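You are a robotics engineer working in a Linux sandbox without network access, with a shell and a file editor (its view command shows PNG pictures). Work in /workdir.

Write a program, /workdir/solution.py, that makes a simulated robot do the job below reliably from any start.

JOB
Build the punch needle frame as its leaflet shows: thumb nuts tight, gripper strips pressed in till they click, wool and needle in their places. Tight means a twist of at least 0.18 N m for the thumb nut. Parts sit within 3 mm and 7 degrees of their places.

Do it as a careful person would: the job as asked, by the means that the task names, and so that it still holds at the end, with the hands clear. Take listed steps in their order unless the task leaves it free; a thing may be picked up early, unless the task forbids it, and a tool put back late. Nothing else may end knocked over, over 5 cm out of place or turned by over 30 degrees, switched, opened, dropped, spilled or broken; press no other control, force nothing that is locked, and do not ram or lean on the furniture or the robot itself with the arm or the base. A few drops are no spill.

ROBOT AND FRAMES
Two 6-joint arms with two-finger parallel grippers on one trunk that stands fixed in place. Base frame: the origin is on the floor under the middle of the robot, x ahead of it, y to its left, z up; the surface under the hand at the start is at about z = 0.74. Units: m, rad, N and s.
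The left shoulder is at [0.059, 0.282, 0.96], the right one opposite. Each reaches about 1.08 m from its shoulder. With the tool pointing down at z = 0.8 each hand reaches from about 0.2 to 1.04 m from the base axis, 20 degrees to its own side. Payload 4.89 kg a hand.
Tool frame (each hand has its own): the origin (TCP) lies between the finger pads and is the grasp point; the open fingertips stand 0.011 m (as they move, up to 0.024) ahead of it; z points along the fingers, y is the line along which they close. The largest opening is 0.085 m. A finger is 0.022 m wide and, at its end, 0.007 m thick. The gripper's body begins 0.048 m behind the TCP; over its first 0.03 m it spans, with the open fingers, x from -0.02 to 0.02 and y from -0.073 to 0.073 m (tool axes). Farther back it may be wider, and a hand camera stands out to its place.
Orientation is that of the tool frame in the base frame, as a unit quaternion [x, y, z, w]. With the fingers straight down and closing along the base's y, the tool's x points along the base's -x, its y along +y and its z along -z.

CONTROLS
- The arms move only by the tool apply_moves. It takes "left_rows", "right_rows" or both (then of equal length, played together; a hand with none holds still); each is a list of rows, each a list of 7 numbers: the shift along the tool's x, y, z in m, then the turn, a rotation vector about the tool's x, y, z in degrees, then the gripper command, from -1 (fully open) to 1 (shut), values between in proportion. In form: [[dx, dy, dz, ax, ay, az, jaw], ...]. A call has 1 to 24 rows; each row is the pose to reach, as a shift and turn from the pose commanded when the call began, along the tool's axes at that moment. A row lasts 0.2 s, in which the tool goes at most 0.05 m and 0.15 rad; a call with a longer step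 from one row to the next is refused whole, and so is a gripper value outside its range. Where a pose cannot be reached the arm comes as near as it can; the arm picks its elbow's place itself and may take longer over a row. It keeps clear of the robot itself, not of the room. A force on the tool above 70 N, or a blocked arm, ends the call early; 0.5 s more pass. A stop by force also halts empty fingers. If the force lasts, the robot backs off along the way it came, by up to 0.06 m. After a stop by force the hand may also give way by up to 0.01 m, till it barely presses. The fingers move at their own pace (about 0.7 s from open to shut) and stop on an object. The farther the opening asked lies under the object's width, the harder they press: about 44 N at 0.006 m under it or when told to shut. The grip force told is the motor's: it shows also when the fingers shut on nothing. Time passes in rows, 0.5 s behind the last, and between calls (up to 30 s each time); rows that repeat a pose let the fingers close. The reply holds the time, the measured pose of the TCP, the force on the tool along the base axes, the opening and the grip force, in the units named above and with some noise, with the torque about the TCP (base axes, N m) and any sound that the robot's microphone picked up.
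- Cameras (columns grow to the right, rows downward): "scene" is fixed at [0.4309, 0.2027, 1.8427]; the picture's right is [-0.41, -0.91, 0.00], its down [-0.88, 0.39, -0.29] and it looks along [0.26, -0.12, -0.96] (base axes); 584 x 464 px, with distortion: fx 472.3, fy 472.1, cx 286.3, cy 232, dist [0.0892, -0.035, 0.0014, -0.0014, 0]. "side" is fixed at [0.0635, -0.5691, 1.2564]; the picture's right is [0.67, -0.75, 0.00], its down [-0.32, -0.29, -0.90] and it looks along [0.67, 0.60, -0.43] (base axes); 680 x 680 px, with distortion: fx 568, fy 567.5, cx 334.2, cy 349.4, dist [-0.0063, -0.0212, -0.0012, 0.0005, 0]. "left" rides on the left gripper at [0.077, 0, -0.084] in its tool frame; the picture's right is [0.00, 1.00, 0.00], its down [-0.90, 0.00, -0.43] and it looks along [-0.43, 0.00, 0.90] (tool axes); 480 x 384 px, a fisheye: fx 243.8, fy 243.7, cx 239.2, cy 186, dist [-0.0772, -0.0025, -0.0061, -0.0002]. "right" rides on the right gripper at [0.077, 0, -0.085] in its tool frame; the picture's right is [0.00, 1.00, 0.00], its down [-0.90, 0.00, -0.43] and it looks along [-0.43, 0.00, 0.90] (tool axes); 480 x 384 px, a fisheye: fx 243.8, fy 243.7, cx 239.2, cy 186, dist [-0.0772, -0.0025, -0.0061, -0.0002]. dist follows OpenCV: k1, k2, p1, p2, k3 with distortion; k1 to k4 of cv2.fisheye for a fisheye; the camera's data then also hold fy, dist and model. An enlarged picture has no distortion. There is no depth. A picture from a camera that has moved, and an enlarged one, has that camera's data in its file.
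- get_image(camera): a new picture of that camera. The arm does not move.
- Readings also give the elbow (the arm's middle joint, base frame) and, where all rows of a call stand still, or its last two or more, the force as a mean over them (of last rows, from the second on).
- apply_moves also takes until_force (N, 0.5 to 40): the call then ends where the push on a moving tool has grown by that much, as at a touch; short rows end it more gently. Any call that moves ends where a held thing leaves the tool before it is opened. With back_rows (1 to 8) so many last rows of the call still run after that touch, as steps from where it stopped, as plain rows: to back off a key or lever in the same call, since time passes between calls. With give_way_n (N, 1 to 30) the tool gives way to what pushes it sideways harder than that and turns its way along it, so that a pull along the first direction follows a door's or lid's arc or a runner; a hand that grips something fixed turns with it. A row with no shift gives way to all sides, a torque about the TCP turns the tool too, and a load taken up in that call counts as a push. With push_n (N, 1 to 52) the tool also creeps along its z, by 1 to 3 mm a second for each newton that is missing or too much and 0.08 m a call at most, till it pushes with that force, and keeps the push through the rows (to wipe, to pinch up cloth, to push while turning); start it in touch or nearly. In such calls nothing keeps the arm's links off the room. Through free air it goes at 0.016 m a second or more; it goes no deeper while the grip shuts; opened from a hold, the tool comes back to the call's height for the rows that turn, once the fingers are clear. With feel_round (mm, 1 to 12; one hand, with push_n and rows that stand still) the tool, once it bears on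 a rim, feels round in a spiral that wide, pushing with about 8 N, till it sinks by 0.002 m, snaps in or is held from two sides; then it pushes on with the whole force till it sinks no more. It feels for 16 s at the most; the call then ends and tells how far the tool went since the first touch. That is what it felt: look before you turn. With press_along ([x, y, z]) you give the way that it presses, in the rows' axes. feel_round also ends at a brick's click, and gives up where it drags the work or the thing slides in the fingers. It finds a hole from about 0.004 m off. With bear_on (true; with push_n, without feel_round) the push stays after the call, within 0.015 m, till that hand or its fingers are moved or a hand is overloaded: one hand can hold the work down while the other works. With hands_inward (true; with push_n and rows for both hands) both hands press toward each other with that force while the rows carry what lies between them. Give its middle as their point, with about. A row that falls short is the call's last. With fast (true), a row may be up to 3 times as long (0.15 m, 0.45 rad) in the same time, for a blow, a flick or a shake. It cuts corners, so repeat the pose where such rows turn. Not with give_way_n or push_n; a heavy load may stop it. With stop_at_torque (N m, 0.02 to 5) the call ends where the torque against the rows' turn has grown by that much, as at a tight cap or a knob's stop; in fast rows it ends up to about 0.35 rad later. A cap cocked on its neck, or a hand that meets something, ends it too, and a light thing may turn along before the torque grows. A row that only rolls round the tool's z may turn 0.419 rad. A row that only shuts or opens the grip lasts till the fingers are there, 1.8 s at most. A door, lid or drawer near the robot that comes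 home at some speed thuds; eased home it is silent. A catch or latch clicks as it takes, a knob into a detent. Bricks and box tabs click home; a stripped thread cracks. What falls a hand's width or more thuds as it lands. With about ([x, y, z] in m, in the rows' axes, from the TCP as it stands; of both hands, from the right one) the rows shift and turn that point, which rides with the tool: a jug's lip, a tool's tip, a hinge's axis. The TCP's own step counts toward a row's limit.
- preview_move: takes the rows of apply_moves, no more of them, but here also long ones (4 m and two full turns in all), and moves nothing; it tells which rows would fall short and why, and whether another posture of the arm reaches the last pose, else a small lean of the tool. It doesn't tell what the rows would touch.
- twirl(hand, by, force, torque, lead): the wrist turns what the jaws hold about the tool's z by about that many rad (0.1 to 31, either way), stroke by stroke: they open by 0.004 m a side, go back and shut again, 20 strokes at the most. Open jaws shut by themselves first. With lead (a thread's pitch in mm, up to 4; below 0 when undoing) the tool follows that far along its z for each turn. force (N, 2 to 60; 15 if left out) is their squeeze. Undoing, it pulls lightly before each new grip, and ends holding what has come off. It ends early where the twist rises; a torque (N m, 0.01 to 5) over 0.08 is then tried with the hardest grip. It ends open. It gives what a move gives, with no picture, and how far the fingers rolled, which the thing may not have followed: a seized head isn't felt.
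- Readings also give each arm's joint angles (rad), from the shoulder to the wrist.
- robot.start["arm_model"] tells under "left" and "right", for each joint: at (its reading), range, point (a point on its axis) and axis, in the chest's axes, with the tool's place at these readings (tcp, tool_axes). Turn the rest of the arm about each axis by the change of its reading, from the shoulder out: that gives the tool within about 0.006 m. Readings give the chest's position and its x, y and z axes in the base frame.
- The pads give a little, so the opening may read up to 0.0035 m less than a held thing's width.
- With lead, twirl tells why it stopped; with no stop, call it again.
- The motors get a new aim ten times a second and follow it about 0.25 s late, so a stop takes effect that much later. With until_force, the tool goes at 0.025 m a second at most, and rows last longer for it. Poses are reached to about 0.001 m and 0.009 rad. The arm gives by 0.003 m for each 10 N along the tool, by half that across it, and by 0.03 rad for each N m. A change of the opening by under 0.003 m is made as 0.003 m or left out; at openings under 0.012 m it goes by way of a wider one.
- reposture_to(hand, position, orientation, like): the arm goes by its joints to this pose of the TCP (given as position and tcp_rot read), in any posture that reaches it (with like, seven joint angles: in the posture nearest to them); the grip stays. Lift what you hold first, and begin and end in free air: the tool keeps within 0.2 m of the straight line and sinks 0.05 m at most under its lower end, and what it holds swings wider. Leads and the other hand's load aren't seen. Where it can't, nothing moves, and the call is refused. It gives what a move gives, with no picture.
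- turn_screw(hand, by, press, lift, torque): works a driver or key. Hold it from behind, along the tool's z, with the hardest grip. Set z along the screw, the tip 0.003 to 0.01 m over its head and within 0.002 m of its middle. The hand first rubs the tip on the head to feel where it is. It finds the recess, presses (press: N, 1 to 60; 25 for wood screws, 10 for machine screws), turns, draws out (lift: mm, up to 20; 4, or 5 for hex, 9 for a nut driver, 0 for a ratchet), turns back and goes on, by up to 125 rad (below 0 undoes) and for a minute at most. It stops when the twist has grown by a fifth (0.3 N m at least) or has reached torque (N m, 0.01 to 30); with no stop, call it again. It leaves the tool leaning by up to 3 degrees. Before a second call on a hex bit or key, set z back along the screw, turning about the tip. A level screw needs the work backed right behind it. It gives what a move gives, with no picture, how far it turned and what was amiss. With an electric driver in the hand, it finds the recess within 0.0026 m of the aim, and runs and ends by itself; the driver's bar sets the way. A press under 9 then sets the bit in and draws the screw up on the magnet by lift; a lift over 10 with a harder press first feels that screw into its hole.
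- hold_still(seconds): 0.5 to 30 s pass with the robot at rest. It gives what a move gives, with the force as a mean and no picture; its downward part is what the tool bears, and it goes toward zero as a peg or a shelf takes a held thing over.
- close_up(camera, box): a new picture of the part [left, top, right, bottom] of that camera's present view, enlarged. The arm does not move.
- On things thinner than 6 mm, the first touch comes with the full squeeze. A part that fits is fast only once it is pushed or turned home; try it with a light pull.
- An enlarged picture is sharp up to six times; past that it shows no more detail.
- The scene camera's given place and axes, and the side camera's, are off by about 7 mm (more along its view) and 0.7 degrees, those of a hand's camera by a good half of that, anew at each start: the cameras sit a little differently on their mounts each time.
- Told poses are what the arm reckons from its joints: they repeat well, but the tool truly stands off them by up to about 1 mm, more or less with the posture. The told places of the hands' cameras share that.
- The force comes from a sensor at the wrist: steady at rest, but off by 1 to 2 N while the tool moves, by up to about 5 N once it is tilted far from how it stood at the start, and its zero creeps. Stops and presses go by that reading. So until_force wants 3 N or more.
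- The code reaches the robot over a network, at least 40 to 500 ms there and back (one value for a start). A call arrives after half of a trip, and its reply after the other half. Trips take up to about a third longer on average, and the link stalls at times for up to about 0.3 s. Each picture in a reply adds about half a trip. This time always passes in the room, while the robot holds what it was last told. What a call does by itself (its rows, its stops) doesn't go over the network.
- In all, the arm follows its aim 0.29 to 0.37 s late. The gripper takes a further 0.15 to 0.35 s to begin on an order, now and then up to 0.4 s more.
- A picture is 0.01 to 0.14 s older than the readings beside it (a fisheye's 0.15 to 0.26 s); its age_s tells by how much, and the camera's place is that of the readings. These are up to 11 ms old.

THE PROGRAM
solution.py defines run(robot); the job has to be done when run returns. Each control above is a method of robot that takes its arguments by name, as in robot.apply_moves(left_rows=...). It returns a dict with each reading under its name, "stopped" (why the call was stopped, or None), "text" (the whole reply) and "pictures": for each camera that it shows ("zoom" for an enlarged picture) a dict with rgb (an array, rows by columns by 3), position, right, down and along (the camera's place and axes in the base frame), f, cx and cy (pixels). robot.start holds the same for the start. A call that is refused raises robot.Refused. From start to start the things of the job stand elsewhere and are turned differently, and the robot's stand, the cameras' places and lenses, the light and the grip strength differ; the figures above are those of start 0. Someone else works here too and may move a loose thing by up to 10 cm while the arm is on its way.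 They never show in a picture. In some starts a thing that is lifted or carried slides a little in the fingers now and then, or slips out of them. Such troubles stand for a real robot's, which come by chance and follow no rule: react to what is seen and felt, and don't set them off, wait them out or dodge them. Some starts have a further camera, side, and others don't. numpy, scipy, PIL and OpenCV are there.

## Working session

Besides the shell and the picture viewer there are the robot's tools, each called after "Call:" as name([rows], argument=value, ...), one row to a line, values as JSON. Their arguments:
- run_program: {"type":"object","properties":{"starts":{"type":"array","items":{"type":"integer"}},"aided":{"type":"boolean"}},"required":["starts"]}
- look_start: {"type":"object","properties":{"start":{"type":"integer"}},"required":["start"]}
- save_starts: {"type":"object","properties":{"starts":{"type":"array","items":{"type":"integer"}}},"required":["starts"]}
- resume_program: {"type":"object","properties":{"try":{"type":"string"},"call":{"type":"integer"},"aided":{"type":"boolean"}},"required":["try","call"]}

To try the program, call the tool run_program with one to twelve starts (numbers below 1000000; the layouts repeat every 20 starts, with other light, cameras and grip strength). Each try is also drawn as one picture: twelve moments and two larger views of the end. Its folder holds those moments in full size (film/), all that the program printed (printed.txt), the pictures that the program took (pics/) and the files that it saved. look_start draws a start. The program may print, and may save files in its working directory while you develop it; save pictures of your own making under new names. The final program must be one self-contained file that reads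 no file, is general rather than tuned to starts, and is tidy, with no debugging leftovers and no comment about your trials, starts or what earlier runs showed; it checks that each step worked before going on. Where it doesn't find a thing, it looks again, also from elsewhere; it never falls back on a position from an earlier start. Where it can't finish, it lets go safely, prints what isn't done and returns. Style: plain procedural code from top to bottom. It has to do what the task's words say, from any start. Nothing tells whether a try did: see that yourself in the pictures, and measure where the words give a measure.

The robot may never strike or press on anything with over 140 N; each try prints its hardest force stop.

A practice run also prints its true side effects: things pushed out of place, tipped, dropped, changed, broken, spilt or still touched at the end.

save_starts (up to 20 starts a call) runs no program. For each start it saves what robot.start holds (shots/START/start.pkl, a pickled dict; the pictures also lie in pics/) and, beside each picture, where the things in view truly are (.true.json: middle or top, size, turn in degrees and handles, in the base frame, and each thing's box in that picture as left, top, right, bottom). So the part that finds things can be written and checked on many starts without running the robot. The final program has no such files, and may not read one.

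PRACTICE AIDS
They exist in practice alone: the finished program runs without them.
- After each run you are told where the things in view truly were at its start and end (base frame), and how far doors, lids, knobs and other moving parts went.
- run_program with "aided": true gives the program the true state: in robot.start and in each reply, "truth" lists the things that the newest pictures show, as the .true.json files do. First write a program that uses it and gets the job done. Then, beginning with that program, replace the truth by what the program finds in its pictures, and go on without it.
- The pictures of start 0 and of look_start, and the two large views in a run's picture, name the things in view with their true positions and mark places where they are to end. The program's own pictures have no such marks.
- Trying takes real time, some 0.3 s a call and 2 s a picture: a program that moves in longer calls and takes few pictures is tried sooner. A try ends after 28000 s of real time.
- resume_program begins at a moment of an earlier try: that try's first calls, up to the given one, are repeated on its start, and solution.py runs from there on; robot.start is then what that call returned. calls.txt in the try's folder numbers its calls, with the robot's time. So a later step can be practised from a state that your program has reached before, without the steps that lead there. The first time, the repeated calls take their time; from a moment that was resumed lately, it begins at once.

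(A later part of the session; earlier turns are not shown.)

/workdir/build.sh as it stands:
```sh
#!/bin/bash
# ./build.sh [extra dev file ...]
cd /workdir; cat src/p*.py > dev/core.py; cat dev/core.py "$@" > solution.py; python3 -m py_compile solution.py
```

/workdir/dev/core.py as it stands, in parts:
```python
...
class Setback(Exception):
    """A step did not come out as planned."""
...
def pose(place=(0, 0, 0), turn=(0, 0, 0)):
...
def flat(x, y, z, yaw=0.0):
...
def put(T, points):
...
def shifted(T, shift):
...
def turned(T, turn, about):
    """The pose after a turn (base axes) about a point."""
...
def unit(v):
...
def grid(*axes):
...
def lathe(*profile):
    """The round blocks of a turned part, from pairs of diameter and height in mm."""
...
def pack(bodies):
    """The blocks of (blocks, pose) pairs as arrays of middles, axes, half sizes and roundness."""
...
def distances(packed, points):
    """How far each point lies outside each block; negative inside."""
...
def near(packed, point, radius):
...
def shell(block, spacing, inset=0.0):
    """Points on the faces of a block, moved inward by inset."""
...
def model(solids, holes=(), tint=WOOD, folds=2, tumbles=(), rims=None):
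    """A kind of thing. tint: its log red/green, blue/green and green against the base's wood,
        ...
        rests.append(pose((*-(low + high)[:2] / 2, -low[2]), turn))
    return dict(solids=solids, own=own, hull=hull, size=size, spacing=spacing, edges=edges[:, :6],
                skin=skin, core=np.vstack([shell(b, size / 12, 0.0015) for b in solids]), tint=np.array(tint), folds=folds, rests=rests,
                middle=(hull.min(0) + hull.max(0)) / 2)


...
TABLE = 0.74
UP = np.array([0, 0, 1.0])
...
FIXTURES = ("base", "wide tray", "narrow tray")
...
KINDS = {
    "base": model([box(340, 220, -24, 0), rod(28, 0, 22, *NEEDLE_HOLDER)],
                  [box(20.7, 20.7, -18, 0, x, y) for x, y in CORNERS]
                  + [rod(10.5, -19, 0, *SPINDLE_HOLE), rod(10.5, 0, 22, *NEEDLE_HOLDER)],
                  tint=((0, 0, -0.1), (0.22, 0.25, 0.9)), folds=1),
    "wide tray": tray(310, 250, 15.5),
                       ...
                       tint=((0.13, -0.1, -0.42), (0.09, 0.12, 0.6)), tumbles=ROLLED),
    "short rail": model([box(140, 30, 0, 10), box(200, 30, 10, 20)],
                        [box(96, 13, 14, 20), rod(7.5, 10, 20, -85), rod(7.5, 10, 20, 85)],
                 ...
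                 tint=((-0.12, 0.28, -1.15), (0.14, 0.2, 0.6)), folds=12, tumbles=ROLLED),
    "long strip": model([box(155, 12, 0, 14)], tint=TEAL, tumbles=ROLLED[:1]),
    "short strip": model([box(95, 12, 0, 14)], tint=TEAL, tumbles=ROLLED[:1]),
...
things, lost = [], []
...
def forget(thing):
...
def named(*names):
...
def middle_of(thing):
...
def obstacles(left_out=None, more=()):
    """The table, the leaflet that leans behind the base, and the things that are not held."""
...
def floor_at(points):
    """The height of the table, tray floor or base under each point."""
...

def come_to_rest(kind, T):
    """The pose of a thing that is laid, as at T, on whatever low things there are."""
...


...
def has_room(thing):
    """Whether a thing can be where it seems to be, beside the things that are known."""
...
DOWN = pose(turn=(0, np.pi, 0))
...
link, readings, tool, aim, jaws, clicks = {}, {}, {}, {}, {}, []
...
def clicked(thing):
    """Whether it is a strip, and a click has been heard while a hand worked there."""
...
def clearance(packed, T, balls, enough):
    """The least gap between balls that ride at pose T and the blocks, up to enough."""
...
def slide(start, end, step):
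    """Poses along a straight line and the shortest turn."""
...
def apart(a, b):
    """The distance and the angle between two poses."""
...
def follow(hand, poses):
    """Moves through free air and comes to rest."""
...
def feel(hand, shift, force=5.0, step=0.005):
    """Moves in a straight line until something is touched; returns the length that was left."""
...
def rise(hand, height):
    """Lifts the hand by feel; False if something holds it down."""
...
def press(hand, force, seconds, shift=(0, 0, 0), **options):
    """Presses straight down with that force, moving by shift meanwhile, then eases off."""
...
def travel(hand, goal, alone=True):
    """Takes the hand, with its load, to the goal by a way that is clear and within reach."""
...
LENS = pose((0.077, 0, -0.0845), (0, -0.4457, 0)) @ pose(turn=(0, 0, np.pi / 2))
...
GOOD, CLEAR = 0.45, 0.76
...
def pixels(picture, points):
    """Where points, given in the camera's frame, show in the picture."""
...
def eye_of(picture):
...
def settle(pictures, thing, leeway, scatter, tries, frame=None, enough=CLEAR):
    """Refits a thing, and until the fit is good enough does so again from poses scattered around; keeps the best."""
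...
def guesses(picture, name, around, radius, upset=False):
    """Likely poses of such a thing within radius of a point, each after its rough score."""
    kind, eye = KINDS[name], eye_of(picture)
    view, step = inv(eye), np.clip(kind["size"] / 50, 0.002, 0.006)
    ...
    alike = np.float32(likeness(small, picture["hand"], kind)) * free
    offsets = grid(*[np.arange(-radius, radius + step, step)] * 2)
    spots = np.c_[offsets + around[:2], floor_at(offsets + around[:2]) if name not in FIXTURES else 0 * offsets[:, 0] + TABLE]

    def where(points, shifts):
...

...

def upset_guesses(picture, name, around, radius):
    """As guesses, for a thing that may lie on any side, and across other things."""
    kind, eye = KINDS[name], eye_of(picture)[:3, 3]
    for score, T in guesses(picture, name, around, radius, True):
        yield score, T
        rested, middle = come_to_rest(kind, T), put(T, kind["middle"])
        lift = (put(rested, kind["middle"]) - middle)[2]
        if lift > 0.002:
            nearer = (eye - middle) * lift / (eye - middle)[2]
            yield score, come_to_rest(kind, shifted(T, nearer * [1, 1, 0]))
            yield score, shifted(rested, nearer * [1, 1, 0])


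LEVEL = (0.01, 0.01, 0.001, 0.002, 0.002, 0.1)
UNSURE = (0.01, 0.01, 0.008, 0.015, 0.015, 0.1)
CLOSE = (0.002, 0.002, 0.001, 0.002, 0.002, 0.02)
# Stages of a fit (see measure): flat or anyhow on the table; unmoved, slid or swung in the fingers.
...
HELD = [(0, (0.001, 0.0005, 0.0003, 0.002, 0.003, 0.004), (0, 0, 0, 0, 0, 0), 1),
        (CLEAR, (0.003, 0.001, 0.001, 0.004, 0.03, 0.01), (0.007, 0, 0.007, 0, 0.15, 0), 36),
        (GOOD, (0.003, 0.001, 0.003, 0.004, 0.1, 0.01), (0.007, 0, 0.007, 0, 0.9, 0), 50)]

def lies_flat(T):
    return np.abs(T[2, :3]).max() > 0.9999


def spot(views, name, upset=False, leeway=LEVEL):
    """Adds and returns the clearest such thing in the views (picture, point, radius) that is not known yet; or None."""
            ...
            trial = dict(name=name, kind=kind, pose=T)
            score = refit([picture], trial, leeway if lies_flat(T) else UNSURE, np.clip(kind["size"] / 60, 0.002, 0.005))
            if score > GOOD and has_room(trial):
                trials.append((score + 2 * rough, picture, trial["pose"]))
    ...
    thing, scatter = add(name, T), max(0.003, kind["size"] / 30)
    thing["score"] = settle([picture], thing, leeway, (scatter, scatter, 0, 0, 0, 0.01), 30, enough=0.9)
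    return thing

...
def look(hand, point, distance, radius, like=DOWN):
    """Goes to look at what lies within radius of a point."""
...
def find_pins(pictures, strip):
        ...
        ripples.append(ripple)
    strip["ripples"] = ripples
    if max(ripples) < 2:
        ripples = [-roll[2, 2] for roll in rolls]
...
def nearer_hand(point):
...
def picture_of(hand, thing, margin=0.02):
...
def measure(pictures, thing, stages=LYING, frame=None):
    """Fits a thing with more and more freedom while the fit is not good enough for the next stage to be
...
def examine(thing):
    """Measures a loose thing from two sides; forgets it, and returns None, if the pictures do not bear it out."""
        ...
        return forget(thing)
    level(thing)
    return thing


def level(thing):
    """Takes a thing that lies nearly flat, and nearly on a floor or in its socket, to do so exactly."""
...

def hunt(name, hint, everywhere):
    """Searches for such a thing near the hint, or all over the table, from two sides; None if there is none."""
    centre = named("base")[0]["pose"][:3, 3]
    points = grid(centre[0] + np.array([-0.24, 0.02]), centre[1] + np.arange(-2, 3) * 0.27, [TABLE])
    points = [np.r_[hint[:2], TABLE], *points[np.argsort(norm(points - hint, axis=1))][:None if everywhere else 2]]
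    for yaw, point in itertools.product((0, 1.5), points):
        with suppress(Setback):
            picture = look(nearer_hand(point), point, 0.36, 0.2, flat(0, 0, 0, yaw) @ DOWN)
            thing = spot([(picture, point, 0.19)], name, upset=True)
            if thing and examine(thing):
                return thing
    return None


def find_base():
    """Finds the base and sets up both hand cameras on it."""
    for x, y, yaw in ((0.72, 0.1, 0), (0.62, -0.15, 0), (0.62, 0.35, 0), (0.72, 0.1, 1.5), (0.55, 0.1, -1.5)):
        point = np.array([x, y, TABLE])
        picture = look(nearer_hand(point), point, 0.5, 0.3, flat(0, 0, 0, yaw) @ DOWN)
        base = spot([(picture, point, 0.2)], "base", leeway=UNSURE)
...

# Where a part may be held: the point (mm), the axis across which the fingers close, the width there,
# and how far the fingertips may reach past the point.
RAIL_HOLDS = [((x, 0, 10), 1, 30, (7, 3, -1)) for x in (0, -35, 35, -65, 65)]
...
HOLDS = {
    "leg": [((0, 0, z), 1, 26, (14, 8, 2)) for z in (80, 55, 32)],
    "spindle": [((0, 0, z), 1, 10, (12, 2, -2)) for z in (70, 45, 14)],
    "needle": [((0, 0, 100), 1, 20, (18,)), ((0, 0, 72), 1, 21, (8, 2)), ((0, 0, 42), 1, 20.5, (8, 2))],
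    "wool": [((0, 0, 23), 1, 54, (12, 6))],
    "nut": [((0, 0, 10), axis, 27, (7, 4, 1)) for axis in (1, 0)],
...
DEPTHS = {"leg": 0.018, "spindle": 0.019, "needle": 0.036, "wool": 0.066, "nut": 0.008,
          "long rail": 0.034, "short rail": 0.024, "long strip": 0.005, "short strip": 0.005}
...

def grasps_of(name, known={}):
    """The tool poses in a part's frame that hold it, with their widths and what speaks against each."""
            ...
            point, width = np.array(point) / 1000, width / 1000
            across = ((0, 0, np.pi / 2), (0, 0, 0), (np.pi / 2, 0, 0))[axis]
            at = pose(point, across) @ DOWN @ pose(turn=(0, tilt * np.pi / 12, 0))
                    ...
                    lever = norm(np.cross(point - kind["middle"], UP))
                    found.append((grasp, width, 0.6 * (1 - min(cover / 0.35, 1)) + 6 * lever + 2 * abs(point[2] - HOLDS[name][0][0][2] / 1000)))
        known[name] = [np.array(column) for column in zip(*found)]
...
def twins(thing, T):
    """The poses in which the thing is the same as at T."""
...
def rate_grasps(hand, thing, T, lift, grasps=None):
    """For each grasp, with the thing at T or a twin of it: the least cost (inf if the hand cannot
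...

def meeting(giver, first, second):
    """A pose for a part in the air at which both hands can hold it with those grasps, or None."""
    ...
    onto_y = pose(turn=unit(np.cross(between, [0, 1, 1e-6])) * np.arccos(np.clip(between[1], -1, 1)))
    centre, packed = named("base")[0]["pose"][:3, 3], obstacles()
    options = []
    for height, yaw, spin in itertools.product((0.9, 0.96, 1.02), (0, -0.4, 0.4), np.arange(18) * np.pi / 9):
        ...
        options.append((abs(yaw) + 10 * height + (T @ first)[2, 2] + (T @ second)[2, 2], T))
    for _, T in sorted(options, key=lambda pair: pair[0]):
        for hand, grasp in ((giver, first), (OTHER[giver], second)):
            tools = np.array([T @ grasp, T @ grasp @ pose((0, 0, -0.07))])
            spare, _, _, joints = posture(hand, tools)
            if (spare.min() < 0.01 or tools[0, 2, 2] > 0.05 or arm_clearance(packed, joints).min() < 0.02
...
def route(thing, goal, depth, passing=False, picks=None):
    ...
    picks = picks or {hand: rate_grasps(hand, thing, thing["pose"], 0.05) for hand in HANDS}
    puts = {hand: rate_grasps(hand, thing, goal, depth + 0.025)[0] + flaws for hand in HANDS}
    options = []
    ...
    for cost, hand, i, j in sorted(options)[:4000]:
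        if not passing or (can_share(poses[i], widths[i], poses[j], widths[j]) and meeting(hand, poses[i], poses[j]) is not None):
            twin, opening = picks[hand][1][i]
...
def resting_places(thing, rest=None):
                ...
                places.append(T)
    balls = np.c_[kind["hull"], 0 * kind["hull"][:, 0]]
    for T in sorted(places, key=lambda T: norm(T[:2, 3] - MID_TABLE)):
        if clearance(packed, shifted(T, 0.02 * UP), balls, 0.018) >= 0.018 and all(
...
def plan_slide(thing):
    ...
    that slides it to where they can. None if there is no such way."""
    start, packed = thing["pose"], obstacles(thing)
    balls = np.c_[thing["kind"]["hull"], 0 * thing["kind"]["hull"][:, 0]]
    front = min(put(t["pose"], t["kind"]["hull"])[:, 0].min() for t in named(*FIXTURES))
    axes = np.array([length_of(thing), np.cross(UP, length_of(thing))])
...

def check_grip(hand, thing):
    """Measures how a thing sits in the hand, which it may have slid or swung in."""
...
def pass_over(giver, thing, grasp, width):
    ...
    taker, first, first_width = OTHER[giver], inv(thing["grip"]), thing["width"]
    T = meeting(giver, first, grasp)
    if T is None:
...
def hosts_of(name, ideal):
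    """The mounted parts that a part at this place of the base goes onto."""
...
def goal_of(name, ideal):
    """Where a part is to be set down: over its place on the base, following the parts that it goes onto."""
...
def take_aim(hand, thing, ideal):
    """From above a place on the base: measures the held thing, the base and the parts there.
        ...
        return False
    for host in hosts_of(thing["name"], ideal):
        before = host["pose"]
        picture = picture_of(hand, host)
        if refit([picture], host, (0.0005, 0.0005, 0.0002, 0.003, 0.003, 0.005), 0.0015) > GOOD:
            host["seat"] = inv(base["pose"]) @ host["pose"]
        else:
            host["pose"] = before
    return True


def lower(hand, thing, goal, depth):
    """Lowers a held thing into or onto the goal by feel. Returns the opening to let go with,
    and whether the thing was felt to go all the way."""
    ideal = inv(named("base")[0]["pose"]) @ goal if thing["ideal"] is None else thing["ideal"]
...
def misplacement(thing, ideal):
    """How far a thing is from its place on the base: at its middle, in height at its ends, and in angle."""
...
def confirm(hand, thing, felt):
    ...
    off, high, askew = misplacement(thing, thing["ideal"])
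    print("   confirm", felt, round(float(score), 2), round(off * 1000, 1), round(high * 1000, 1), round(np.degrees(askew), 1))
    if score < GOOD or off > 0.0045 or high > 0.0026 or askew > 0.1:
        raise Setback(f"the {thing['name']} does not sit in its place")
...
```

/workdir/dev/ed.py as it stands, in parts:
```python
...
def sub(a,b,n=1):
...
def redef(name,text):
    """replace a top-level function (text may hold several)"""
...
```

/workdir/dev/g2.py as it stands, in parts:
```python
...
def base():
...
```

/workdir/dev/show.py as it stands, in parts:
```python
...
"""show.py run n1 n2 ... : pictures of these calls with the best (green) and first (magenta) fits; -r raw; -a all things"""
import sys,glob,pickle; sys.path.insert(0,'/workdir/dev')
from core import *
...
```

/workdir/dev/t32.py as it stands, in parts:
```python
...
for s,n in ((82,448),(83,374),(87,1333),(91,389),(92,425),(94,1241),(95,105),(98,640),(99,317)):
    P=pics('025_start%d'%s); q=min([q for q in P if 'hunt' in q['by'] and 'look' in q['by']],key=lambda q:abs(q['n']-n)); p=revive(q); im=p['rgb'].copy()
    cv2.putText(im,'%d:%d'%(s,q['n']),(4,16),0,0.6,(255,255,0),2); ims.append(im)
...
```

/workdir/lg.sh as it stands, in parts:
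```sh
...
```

View /tmp/s.png

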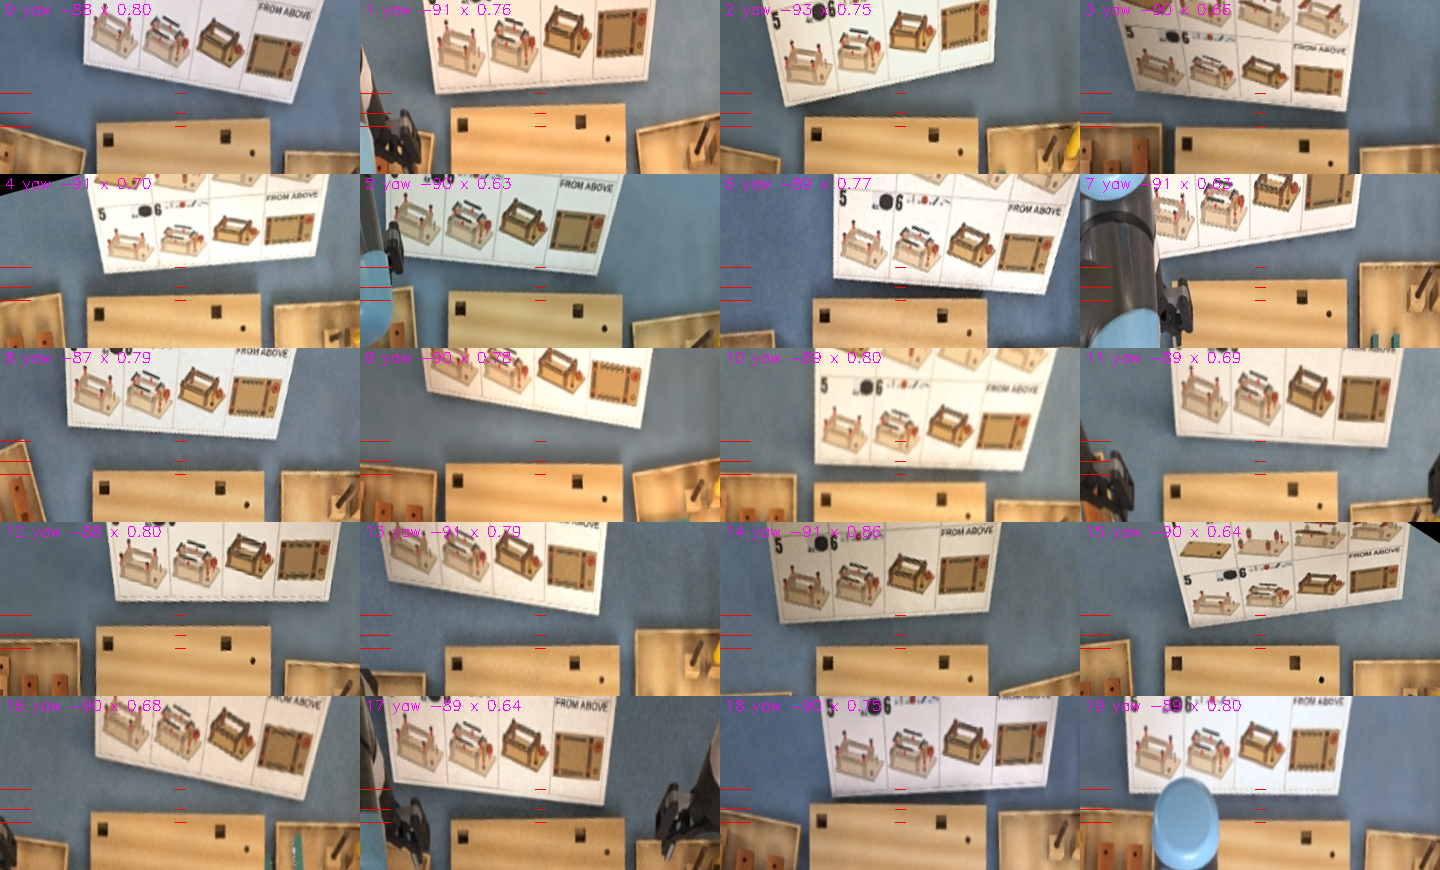

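```bash
cd /workdir && rm -rf src_ctx6 && cp -r src src_ctx6 && cat > dev/e70.py <<'E'
from ed import *
# ---- things on top of other things
redef('come_to_rest','''
def top_at(points, reach):
    """The height of the highest thing within reach of each point, studs and other thin parts aside."""
    middle, axes, half, is_round = pack([(t["kind"]["solids"], t["pose"]) for t in things if not t["hand"]])
    tops = (middle[:, 2] + (np.abs(axes[:, 2]) * half).sum(1)) * (half[:, 0] > 0.006)
    is_near = distances((middle * [1, 1, 0], axes, half, is_round), points * [1, 1, 0]) < reach
    return (tops[:, None] * is_near).max(0)


def come_to_rest(kind, T):
    """The pose of a thing that is laid, as at T, on whatever there is at about that height or below."""
    points, middle = put(T, np.vstack([kind["hull"], kind["edges"][::2, :3]])), put(T, kind["middle"])
    packed, ground = near(obstacles(), middle, kind["size"]), floor_at(points)
    for height in np.arange(TABLE + 0.007, points[:, 2].min() + 0.045, 0.002) if len(packed[0]) else ():
        ground[distances(packed, np.c_[points[:, :2], 0 * ground + height]).min(0) < 0] = height + 0.001
    arms = np.c_[0 * ground + 1, (points - middle)[:, :2]]
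    lift, dx, dy = linprog([1, 0, 0], -arms, points[:, 2] - ground, bounds=[(-1, 1), (-0.5, 0.5), (-0.5, 0.5)]).x
    return shifted(turned(T, (dy, -dx, 0), middle), lift * UP)
''')
sub('''    offsets = grid(*[np.arange(-radius, radius + step, step)] * 2)
    spots = np.c_[offsets + around[:2], floor_at(offsets + around[:2]) if name not in FIXTURES else 0 * offsets[:, 0] + TABLE]
''','''    spots = grid(*[np.arange(-radius, radius + step, step) + middle for middle in around[:2]], [TABLE])
    if name not in FIXTURES:
        spots[:, 2] = floor_at(spots)
    if upset:
        tops = np.c_[spots[:, :2], top_at(spots, 0.3 * kind["size"])]
        spots = np.vstack([spots, tops[tops[:, 2] > TABLE + 0.04]])
''')
sub('''"""Likely poses of such a thing within radius of a point, each after its rough score."""''',
    '''"""Likely poses of such a thing within radius of a point, each after its rough score.
    An upset thing may lie on any side, and on top of others."""''')
redef('upset_guesses','''
def upset_guesses(picture, name, around, radius):
    """The guesses for an upset thing, also as it would come to rest along the same line of sight."""
    kind, eye = KINDS[name], eye_of(picture)[:3, 3]
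    for score, T in guesses(picture, name, around, radius, True):
        rested, middle = come_to_rest(kind, T), put(T, kind["middle"])
        lift = (put(rested, kind["middle"]) - middle)[2]
        if lift > -0.015:
            yield score, T
        if abs(lift) > 0.002:
            nearer = (eye - middle) * lift / (eye - middle)[2]
            yield score, come_to_rest(kind, shifted(T, nearer * [1, 1, 0]))
            yield score, shifted(rested, nearer * [1, 1, 0])
''')
sub('''    thing["score"] = settle([picture], thing,''','''    thing["quality"] = settle([picture], thing,''')
sub('''    level(thing)
    return thing
''','''    thing["quality"] = score
    level(thing)
    return thing
''')
sub('''    strip["ripples"] = ripples
''','')
redef('hunt','''
def hunt(name, hint, everywhere):
    """Searches for such a thing near the hint, or all over the table, from two sides. A find that is not clear
    counts only if no better one turns up. None if there is none."""
    centre, finds = named("base")[0]["pose"][:3, 3], []
    points = grid(centre[0] + np.array([-0.24, 0.02]), centre[1] + np.arange(-2, 3) * 0.27, [TABLE])
    points = [np.r_[hint[:2], TABLE], *points[np.argsort(norm(points - hint, axis=1))][:None if everywhere else 2]]
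    for yaw, point in itertools.product((0, 1.5), points):
        with suppress(Setback):
            picture = look(nearer_hand(point), point, 0.38, 0.21, flat(0, 0, 0, yaw) @ DOWN)
            thing = spot([(picture, point, 0.19)], name, upset=True)
            if thing and examine(thing):
                forget(thing)
                finds += [thing] * has_room(thing)
        if finds and finds[-1]["quality"] > CLEAR:
            break
    things.extend(sorted(finds, key=lambda thing: thing["quality"])[-1:])
    return things[-1] if finds else None
''')
# ---- stud
sub('''    "long strip": model(''','''    "stud": model(lathe((6, 112.5), (6, 125), (4, 126)), tint=((0, 0, 0), (9, 9, 9)), rims=((6, 125), (4, 126))),
    "long strip": model(''')
sub('''    for host in hosts_of(thing["name"], ideal):
        before = host["pose"]
        picture = picture_of(hand, host)
        if refit([picture], host, (0.0005, 0.0005, 0.0002, 0.003, 0.003, 0.005), 0.0015) > GOOD:
            host["seat"] = inv(base["pose"]) @ host["pose"]
        else:
            host["pose"] = before
    return True
''','''    for host in hosts_of(thing["name"], ideal):
        forget(host)
        if host["name"] == "leg":
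            seen = dict(host, kind=KINDS["stud"])
            score = settle([picture_of(hand, seen, 0.01)], seen, *SWAYING, enough=0.9)
        else:
            seen = dict(host)
            score = refit([picture_of(hand, seen)], seen, (0.0005, 0.0005, 0.0002, 0.003, 0.003, 0.005), 0.0015)
        things.append(host)
        if score > GOOD:
            host.update(pose=seen["pose"], seat=inv(base["pose"]) @ seen["pose"])
    return True
''')
sub('''CLOSE = (0.002''','''SWAYING = (0.002, 0.002, 0.0001, 0.001, 0.001, 0.001), (0.002, 0.002, 0, 0, 0, 0), 30
CLOSE = (0.002''')
redef('check_grip','''
def check_grip(hand, thing, in_view=True):
    """Measures how a thing sits in the hand, which it may have slid or swung in. One that need not be
    in view is taken to sit as before, unless it shows."""
    pads = tool[hand] @ pose((0, 0, 0.012))
    before, hull = thing["pose"], put(thing["pose"], thing["kind"]["hull"])
    picture = snap(hand, hull[norm(hull - pads[:3, 3], axis=1) < 0.11], 0.012)
    if measure([picture], thing, HELD, pads) < (0.35 if in_view else 0.55):
        thing["pose"] = before
        if in_view:
            raise Setback(f"the {thing['name']} does not show in the hand")
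    thing["grip"] = inv(tool[hand]) @ thing["pose"]
''')
redef('lower','''
def still_to_go(thing, goal):
    return (put(thing["pose"], thing["kind"]["hull"]) - put(goal, thing["kind"]["hull"]))[:, 2].max()


def work_in(hand, thing, goal):
    """Feels round for the hole under a light push, and pushes on, as long as that gains ground."""
    before = np.inf
    while not clicked(thing):
        check_grip(hand, thing, in_view=False)
        if not 0.0025 < still_to_go(thing, goal) < before - 0.002:
            break
        before = still_to_go(thing, goal)
        press(hand, 10, 1, feel_round=3)
        feel(hand, -max(still_to_go(thing, goal) + 0.004, 0.001) * UP)


def tap_on(hand, nut, goal):
    """Taps a nut on the tip of its stud, each time where it is likeliest to fit, until it slips on.
    The height of the first touch tells how far it was misjudged along the line of sight."""
    sight, first = middle_of(nut) - (tool[hand] @ LENS)[:3, 3], (nut["pose"] - goal)[2, 3]
    likeliest = np.clip(sight / sight[2] * (first - 0.0073), -0.002, 0.002) * [1, 1, 0]
    spots = grid(*[np.arange(-25, 26) * 0.0002] * 2, [0])
    odds = np.exp(-0.5 * (norm(spots - likeliest, axis=1) / 0.0012) ** 2)
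    for _ in range(16):
        *missed, height = (nut["pose"] - goal)[:3, 3]
        if height < max(0.0025, first - 0.004):
            break
        odds *= 1 - 0.9 * np.exp(-0.5 * (norm(spots[:, :2] - missed, axis=1) / 0.0006) ** 2)
        lifted = shifted(aim[hand], 0.0025 * UP)
        follow(hand, [lifted, shifted(lifted, spots[odds.argmax()] - [*missed, 0])])
        feel(hand, -(height + 0.008) * UP)
    check_grip(hand, nut, in_view=False)


def lower(hand, thing, goal, depth):
    """Lowers a held thing into or onto the goal by feel. Returns the opening to let go with,
    and whether the thing was felt to go all the way."""
    ideal = inv(named("base")[0]["pose"]) @ goal if thing["ideal"] is None else thing["ideal"]
    onto_stud = thing["name"] == "nut" and depth == DEPTHS["nut"]
    for aside in (0, 0) if onto_stud else (0, 0.002, -0.002, 0.004, -0.004):
        as_held = [np.array([inv(thing["grip"])]), [thing["width"]], None]
        costs, choices = rate_grasps(hand, thing, goal, hover(depth), as_held)
        if costs[0] == np.inf:
            raise Setback(f"the {thing['name']} cannot be put there as it is held")
        goal, opening = choices[0]
        ideal = min(twins(thing, ideal), key=lambda T: apart(named("base")[0]["pose"] @ T, goal)[1])
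        travel(hand, shifted(goal, hover(depth) * UP) @ inv(thing["grip"]))
        if floor_at(goal[None, :3, 3])[0] > TABLE + 0.02:
            found = take_aim(hand, thing, ideal)
            goal = goal_of(thing["name"], ideal)
            if not found:
                continue
        entry = shifted(goal, (depth + 0.004) * UP + aside * unit(aim[hand][:3, 0] * [1, 1, 0])) @ inv(thing["grip"])
        follow(hand, slide(aim[hand], entry, 0.008))
        trim(hand, entry, goal[:3, 3])
        feel(hand, -(depth + 0.01) * UP)
        (tap_on if onto_stud else work_in)(hand, thing, goal)
        left = still_to_go(thing, goal)
        if clicked(thing) or left < depth / 2 or not rise(hand, depth + 0.012 - (thing["pose"] - goal)[2, 3]):
            return opening, abs(left) < 0.0025
    raise Setback(f"the {thing['name']} does not go in")
''')
sub('''    print("   confirm", felt, round(float(score), 2), round(off * 1000, 1), round(high * 1000, 1), round(np.degrees(askew), 1))
''','')
sub('''goal, depth + 0.025)[0]''','''goal, hover(depth) + 0.005)[0]''')
sub('''def grasps_of(name''','''def hover(depth):
    """The height over a place from which a part is aimed at it."""
    return max(depth + 0.02, 0.038)


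def grasps_of(name''')
# ---- handover
sub('''def meeting(giver, first, second):''','''def meeting(giver, thing, first, second):''')
sub('''    centre, packed = named("base")[0]["pose"][:3, 3], obstacles()
    options = []''','''    centre, packed = named("base")[0]["pose"][:3, 3], obstacles(thing)
    options = []''')
sub('''    for _, T in sorted(options, key=lambda pair: pair[0]):
        for hand, grasp''','''    for _, T in sorted(options, key=lambda pair: pair[0]):
        if clearance(packed, T, thing["kind"]["balls"], 0.03) < 0.03:
            continue
        for hand, grasp''')
sub('''meeting(hand, poses[i], poses[j])''','''meeting(hand, thing, poses[i], poses[j])''')
sub('''meeting(giver, first, grasp)''','''meeting(giver, thing, first, grasp)''')
sub('''    balls = np.c_[kind["hull"], 0 * kind["hull"][:, 0]]
''','''    balls = kind["balls"]
''')
sub('''    start, packed = thing["pose"], obstacles(thing)
    balls = np.c_[thing["kind"]["hull"], 0 * thing["kind"]["hull"][:, 0]]
''','''    start, packed, balls = thing["pose"], obstacles(thing), thing["kind"]["balls"]
''')
sub('''    return dict(solids=solids, own=own, hull=hull, size=size, spacing=spacing, edges=edges[:, :6],
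                skin=skin, core=np.vstack([shell(b, size / 12, 0.0015) for b in solids]), tint=np.array(tint), folds=folds, rests=rests,
                middle=(hull.min(0) + hull.max(0)) / 2)''','''    return dict(solids=solids, own=own, hull=hull, balls=np.c_[hull, 0 * hull[:, 0]], size=size, spacing=spacing,
                edges=edges[:, :6], skin=skin, core=np.vstack([shell(b, size / 12, 0.0015) for b in solids]),
                tint=np.array(tint), folds=folds, rests=rests, middle=(hull.min(0) + hull.max(0)) / 2)''')
# ---- diagonal hold
sub('''    "leg": [((0, 0, z), 1, 26, (14, 8, 2)) for z in (80, 55, 32)],''',
    '''    "leg": [((0, 0, z), 1, 26, (14, 8, 2)) for z in (80, 55, 32)] + [((0, 0, z), 3, 36, (9, 3)) for z in (80, 55)],''')
sub('''((0, 0, np.pi / 2), (0, 0, 0), (np.pi / 2, 0, 0))[axis]''','''((0, 0, np.pi / 2), (0, 0, 0), (np.pi / 2, 0, 0), (0, 0, np.pi / 4))[axis]''')
sub('''                    found.append((grasp, width, 0.6 * (1 - min(cover / 0.35, 1)) + 6 * lever + 2 * abs(point[2] - HOLDS[name][0][0][2] / 1000)))''',
'''                    low = abs(point[2] - HOLDS[name][0][0][2] / 1000)
                    found.append((grasp, width, 0.6 * (1 - min(cover / 0.35, 1)) + 6 * lever + 2 * low + (axis == 3)))''')
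sub('''# Where a part may be held: the point (mm), the axis across which the fingers close, the width there,
# and how far the fingertips may reach past the point.''','''# Where a part may be held: the point (mm), the axis across which the fingers close (3 is from corner to corner),
# the width there, and how far the fingertips may reach past the point.''')
E
cd dev && python3 e70.py && cd .. && ./build.sh && sed -i 's/round(float(t.get(.score.,0)),2)) for t in things if .score. in t/round(float(t["quality"]),2)) for t in things if "quality" in t/' dev/h.py && cat >> dev/h.py <<'E'
_work_in=work_in
def work_in(hand,thing,goal):
    a=still_to_go(thing,goal); _work_in(hand,thing,goal); log('   lower',thing['name'],'%.1f -> %.1f'%(a*1e3,still_to_go(thing,goal)*1e3))
_tap_on=tap_on
def tap_on(hand,thing,goal):
    a=still_to_go(thing,goal); n=N[0]; o=(thing['pose']-goal)[:3,3]*1e3; _tap_on(hand,thing,goal); log('   tap %.1f -> %.1f taps %d'%(a*1e3,still_to_go(thing,goal)*1e3,(N[0]-n)//2),o,(thing['pose']-goal)[:3,3]*1e3)
_confirm0=confirm
def confirm(hand,thing,felt):
    try: _confirm0(hand,thing,felt)
    finally: log('   confirm',thing['name'],felt,np.array(misplacement(thing,thing['ideal']))*1e3)
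E
cat > dev/t34.py <<'E'
import sys,time; sys.path.insert(0,'/workdir/dev')
from show import *
ims=[]
for s,n,name in ((82,448,'nut'),(83,374,'short rail'),(87,1333,'nut'),(91,389,'short rail'),(92,425,'short rail'),(94,1241,'needle'),(95,105,'spindle'),(98,640,'nut'),(99,317,'leg')):
    P=pics('025_start%d'%s); q=min([q for q in P if 'hunt' in q['by'] and 'look' in q['by']],key=lambda q:abs(q['n']-n)); p=revive(q); im=p['rgb'].copy()
    E=eye_of(p); d=E[:3,:3]@np.r_[(240-p['centre'])/p['f'],1]; pt=E[:3,3]+d*(TABLE-E[2,3])/d[2]
    t=time.time(); th=spot([(p,pt,0.19)],name,True)
    if th: over(im,p,name,th['pose'],(0,255,0),1)
    print(s,name,th and (round(th['quality'],2),middle_of(th).round(4)),'%.0fs'%(time.time()-t))
    cv2.putText(im,'%d:%d'%(s,q['n']),(4,16),0,0.6,(255,255,0),2); ims.append(im)
sheet(ims,3)
E
python3 dev/t34.py
```

```text
82 nut (np.float64(0.65), array([0.7808, 0.3523, 0.8673])) 1s
83 short rail (np.float64(0.47), array([0.6967, 0.2396, 0.779 ])) 3s
87 nut (np.float64(0.99), array([0.4617, 0.0081, 0.7957])) 1s
91 short rail (np.float64(0.46), array([0.6751, 0.3357, 0.779 ])) 3s
92 short rail (np.float64(0.86), array([0.7804, 0.2268, 0.8647])) 2s
94 needle (np.float64(0.65), array([ 0.8601, -0.0262,  0.7505])) 1s
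95 spindle (np.float64(0.59), array([ 0.5526, -0.096 ,  0.7599])) 2s
98 nut (np.float64(0.84), array([0.6528, 0.0428, 0.8652])) 2s
99 leg (np.float64(0.72), array([ 0.646 , -0.0771,  0.7636])) 3s
```

View /tmp/s.png

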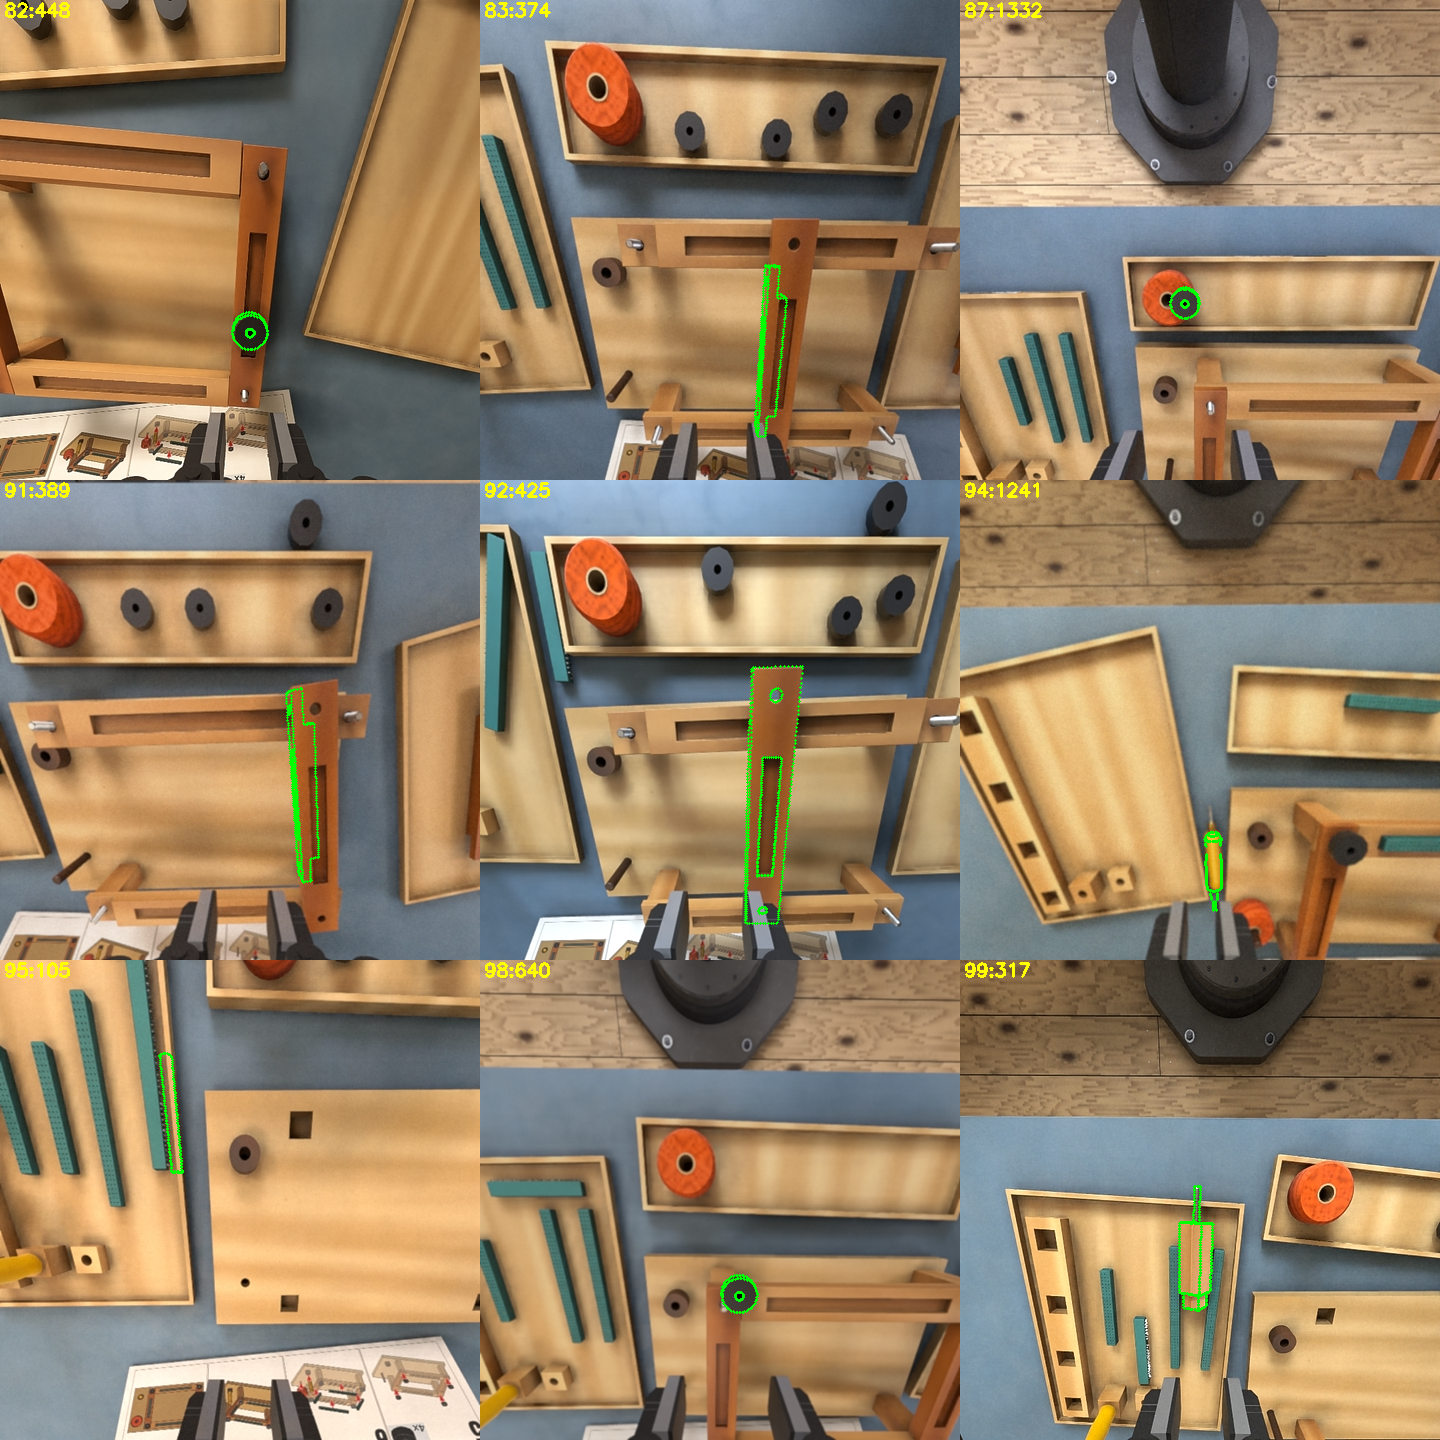

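```bash
cd /workdir && cat > dev/e71.py <<'E'
from ed import *
redef('lies_flat','''
def lies_low(kind, T):
    """Whether a thing lies flat on the table or a floor."""
    return np.abs(T[2, :3]).max() > 0.9999 and put(T, kind["hull"])[:, 2].min() < floor_at(T[None, :3, 3])[0] + 0.002
''')
sub('''            score = refit([picture], trial, leeway if lies_flat(T) else UNSURE, np.clip(kind["size"] / 60, 0.002, 0.005))
''','''            reach = np.clip(kind["size"] / 60, 0.002, 0.005)
            score = refit([picture], trial, leeway if lies_low(kind, T) else UNSURE, reach)
''')
E
cd dev && python3 e71.py && cd .. && ./build.sh && python3 dev/t34.py; W=150 ./lg.sh 025_start94 1238 1312 'relocate|trim|\. |check_|closed' | head -20; python3 dev/show.py 025_start94 1243 1245 1249 1251
```

```text
82 nut (np.float64(0.63), array([0.7801, 0.352 , 0.87  ])) 1s
83 short rail (np.float64(0.47), array([0.6967, 0.2396, 0.779 ])) 3s
87 nut (np.float64(0.98), array([0.4622, 0.0079, 0.7925])) 1s
91 short rail (np.float64(0.79), array([0.6813, 0.3285, 0.8687])) 3s
92 short rail (np.float64(0.86), array([0.7804, 0.2268, 0.8647])) 3s
94 needle (np.float64(0.65), array([ 0.8601, -0.0262,  0.7505])) 1s
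95 spindle (np.float64(0.59), array([ 0.5526, -0.096 ,  0.7599])) 2s
98 nut (np.float64(0.84), array([0.6535, 0.043 , 0.8625])) 2s
99 leg (np.float64(0.72), array([ 0.646 , -0.0771,  0.7636])) 3s
[1238] == 17 short strip
[1245] fit examine needle 0.39 d [ 1.4 1.4 -0.1] [ 0 0 17] at [766.5 -32.1 750.4] 
[1245] fit examine needle 0.40 d [ 1.7 1.6 -0.8] [ 0 -4 21] at [766.8 -32.1 749.4] 
[1259] fit examine needle 0.39 d [ 0.7 0.6 -0.3] [-47 -3 17] at [767.2 -33.7 750.2] 
[1265] fit examine needle 0.32 d [ 4.9 1.7 -0.6] [ 0 0 10] at [763.4 -33.8 749.9] 
[1265] fit examine needle 0.37 d [ 5.9 1.8 -0.8] [-48 3 21] at [764.5 -34.2 750.1] 
[1271] fit examine needle 0.35 d [3.3 0.7 0.3] [ 0 0 10] at [766.7 -33.2 750.8] 
[1296] lower short strip short 0.4
[1308] CHECKPOINT 18 3586s
[1308] == 18 needle
```

View /tmp/s.png

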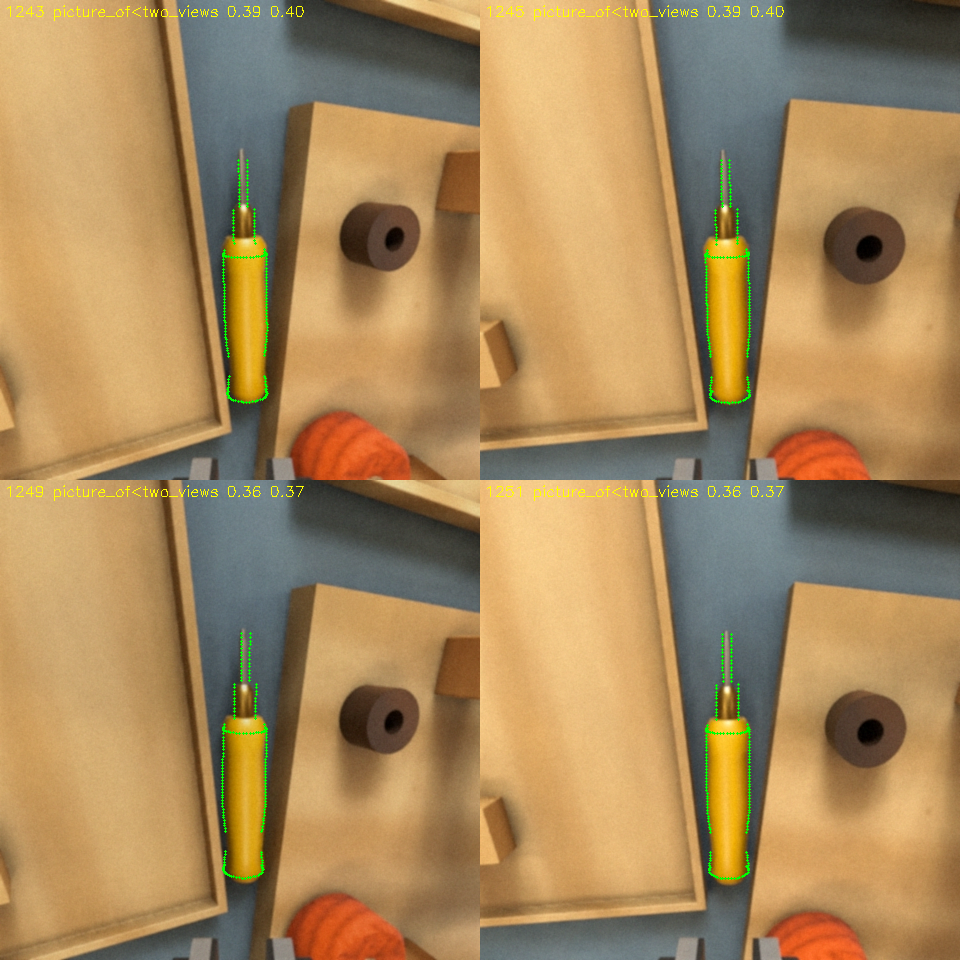

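```bash
cd /workdir && cat > dev/t35.py <<'E'
import sys,time; sys.path.insert(0,'/workdir/dev')
from show import *
ims=[]
for s in (94,96,97,81):
    P=pics('025_start%d'%s); Q=[q for q in P if any(f[0]=='needle' and abs(f[1][2,2])<0.5 for f in q['fits']) and 'picture_of' in q['by']]
    print(s,[(q['n'],round(max(f[2] for f in q['fits'] if f[0]=='needle'),2)) for q in Q][:14])
    for q in ([Q[1],Q[2],Q[4]] if s==94 else Q[1:3] if s==97 else Q[2:3]):
        p=revive(q); T=max([f for f in q['fits'] if f[0]=='needle'],key=lambda f:f[2])[1]
        e=put(inv(T),eye_of(p)[:3,3]); side=unit(np.cross(e-[0,0,.06],UP))
        z,r=np.meshgrid(np.arange(-0.01,0.13,0.0001),np.arange(-0.014,0.014,0.0001))
        pts=r[...,None]*side+z[...,None]*UP
        at=pixels(p,put(inv(eye_of(p))@T,pts)).astype(np.float32)
        im=cv2.remap(p['rgb'],at,None,cv2.INTER_CUBIC)
        for zz in range(0,130,10): cv2.line(im,(100+zz*10,0),(100+zz*10,12),(255,0,0),1)
        for rr in (-10,-5,0,5,10): 
            for x in range(0,1400,20): cv2.circle(im,(x,140+rr*10),1,(0,255,0) if rr%10 else (255,0,255),-1)
        cv2.putText(im,'%d:%d z=%.1f'%(s,q['n'],T[2,3]*1e3),(4,30),0,0.6,(255,255,0),2); ims.append(im)
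sheet(ims[:5],1)
E
python3 dev/t35.py
```

```text
94 [(1150, 0.54), (1152, 0.54), (1155, 0.68), (1213, 0.81), (1215, 0.81), (1218, 0.68), (1243, 0.4), (1245, 0.4), (1249, 0.37), (1251, 0.37), (1257, 0.4), (1259, 0.4), (1263, 0.37), (1265, 0.37)]
96 []
97 []
81 []
```

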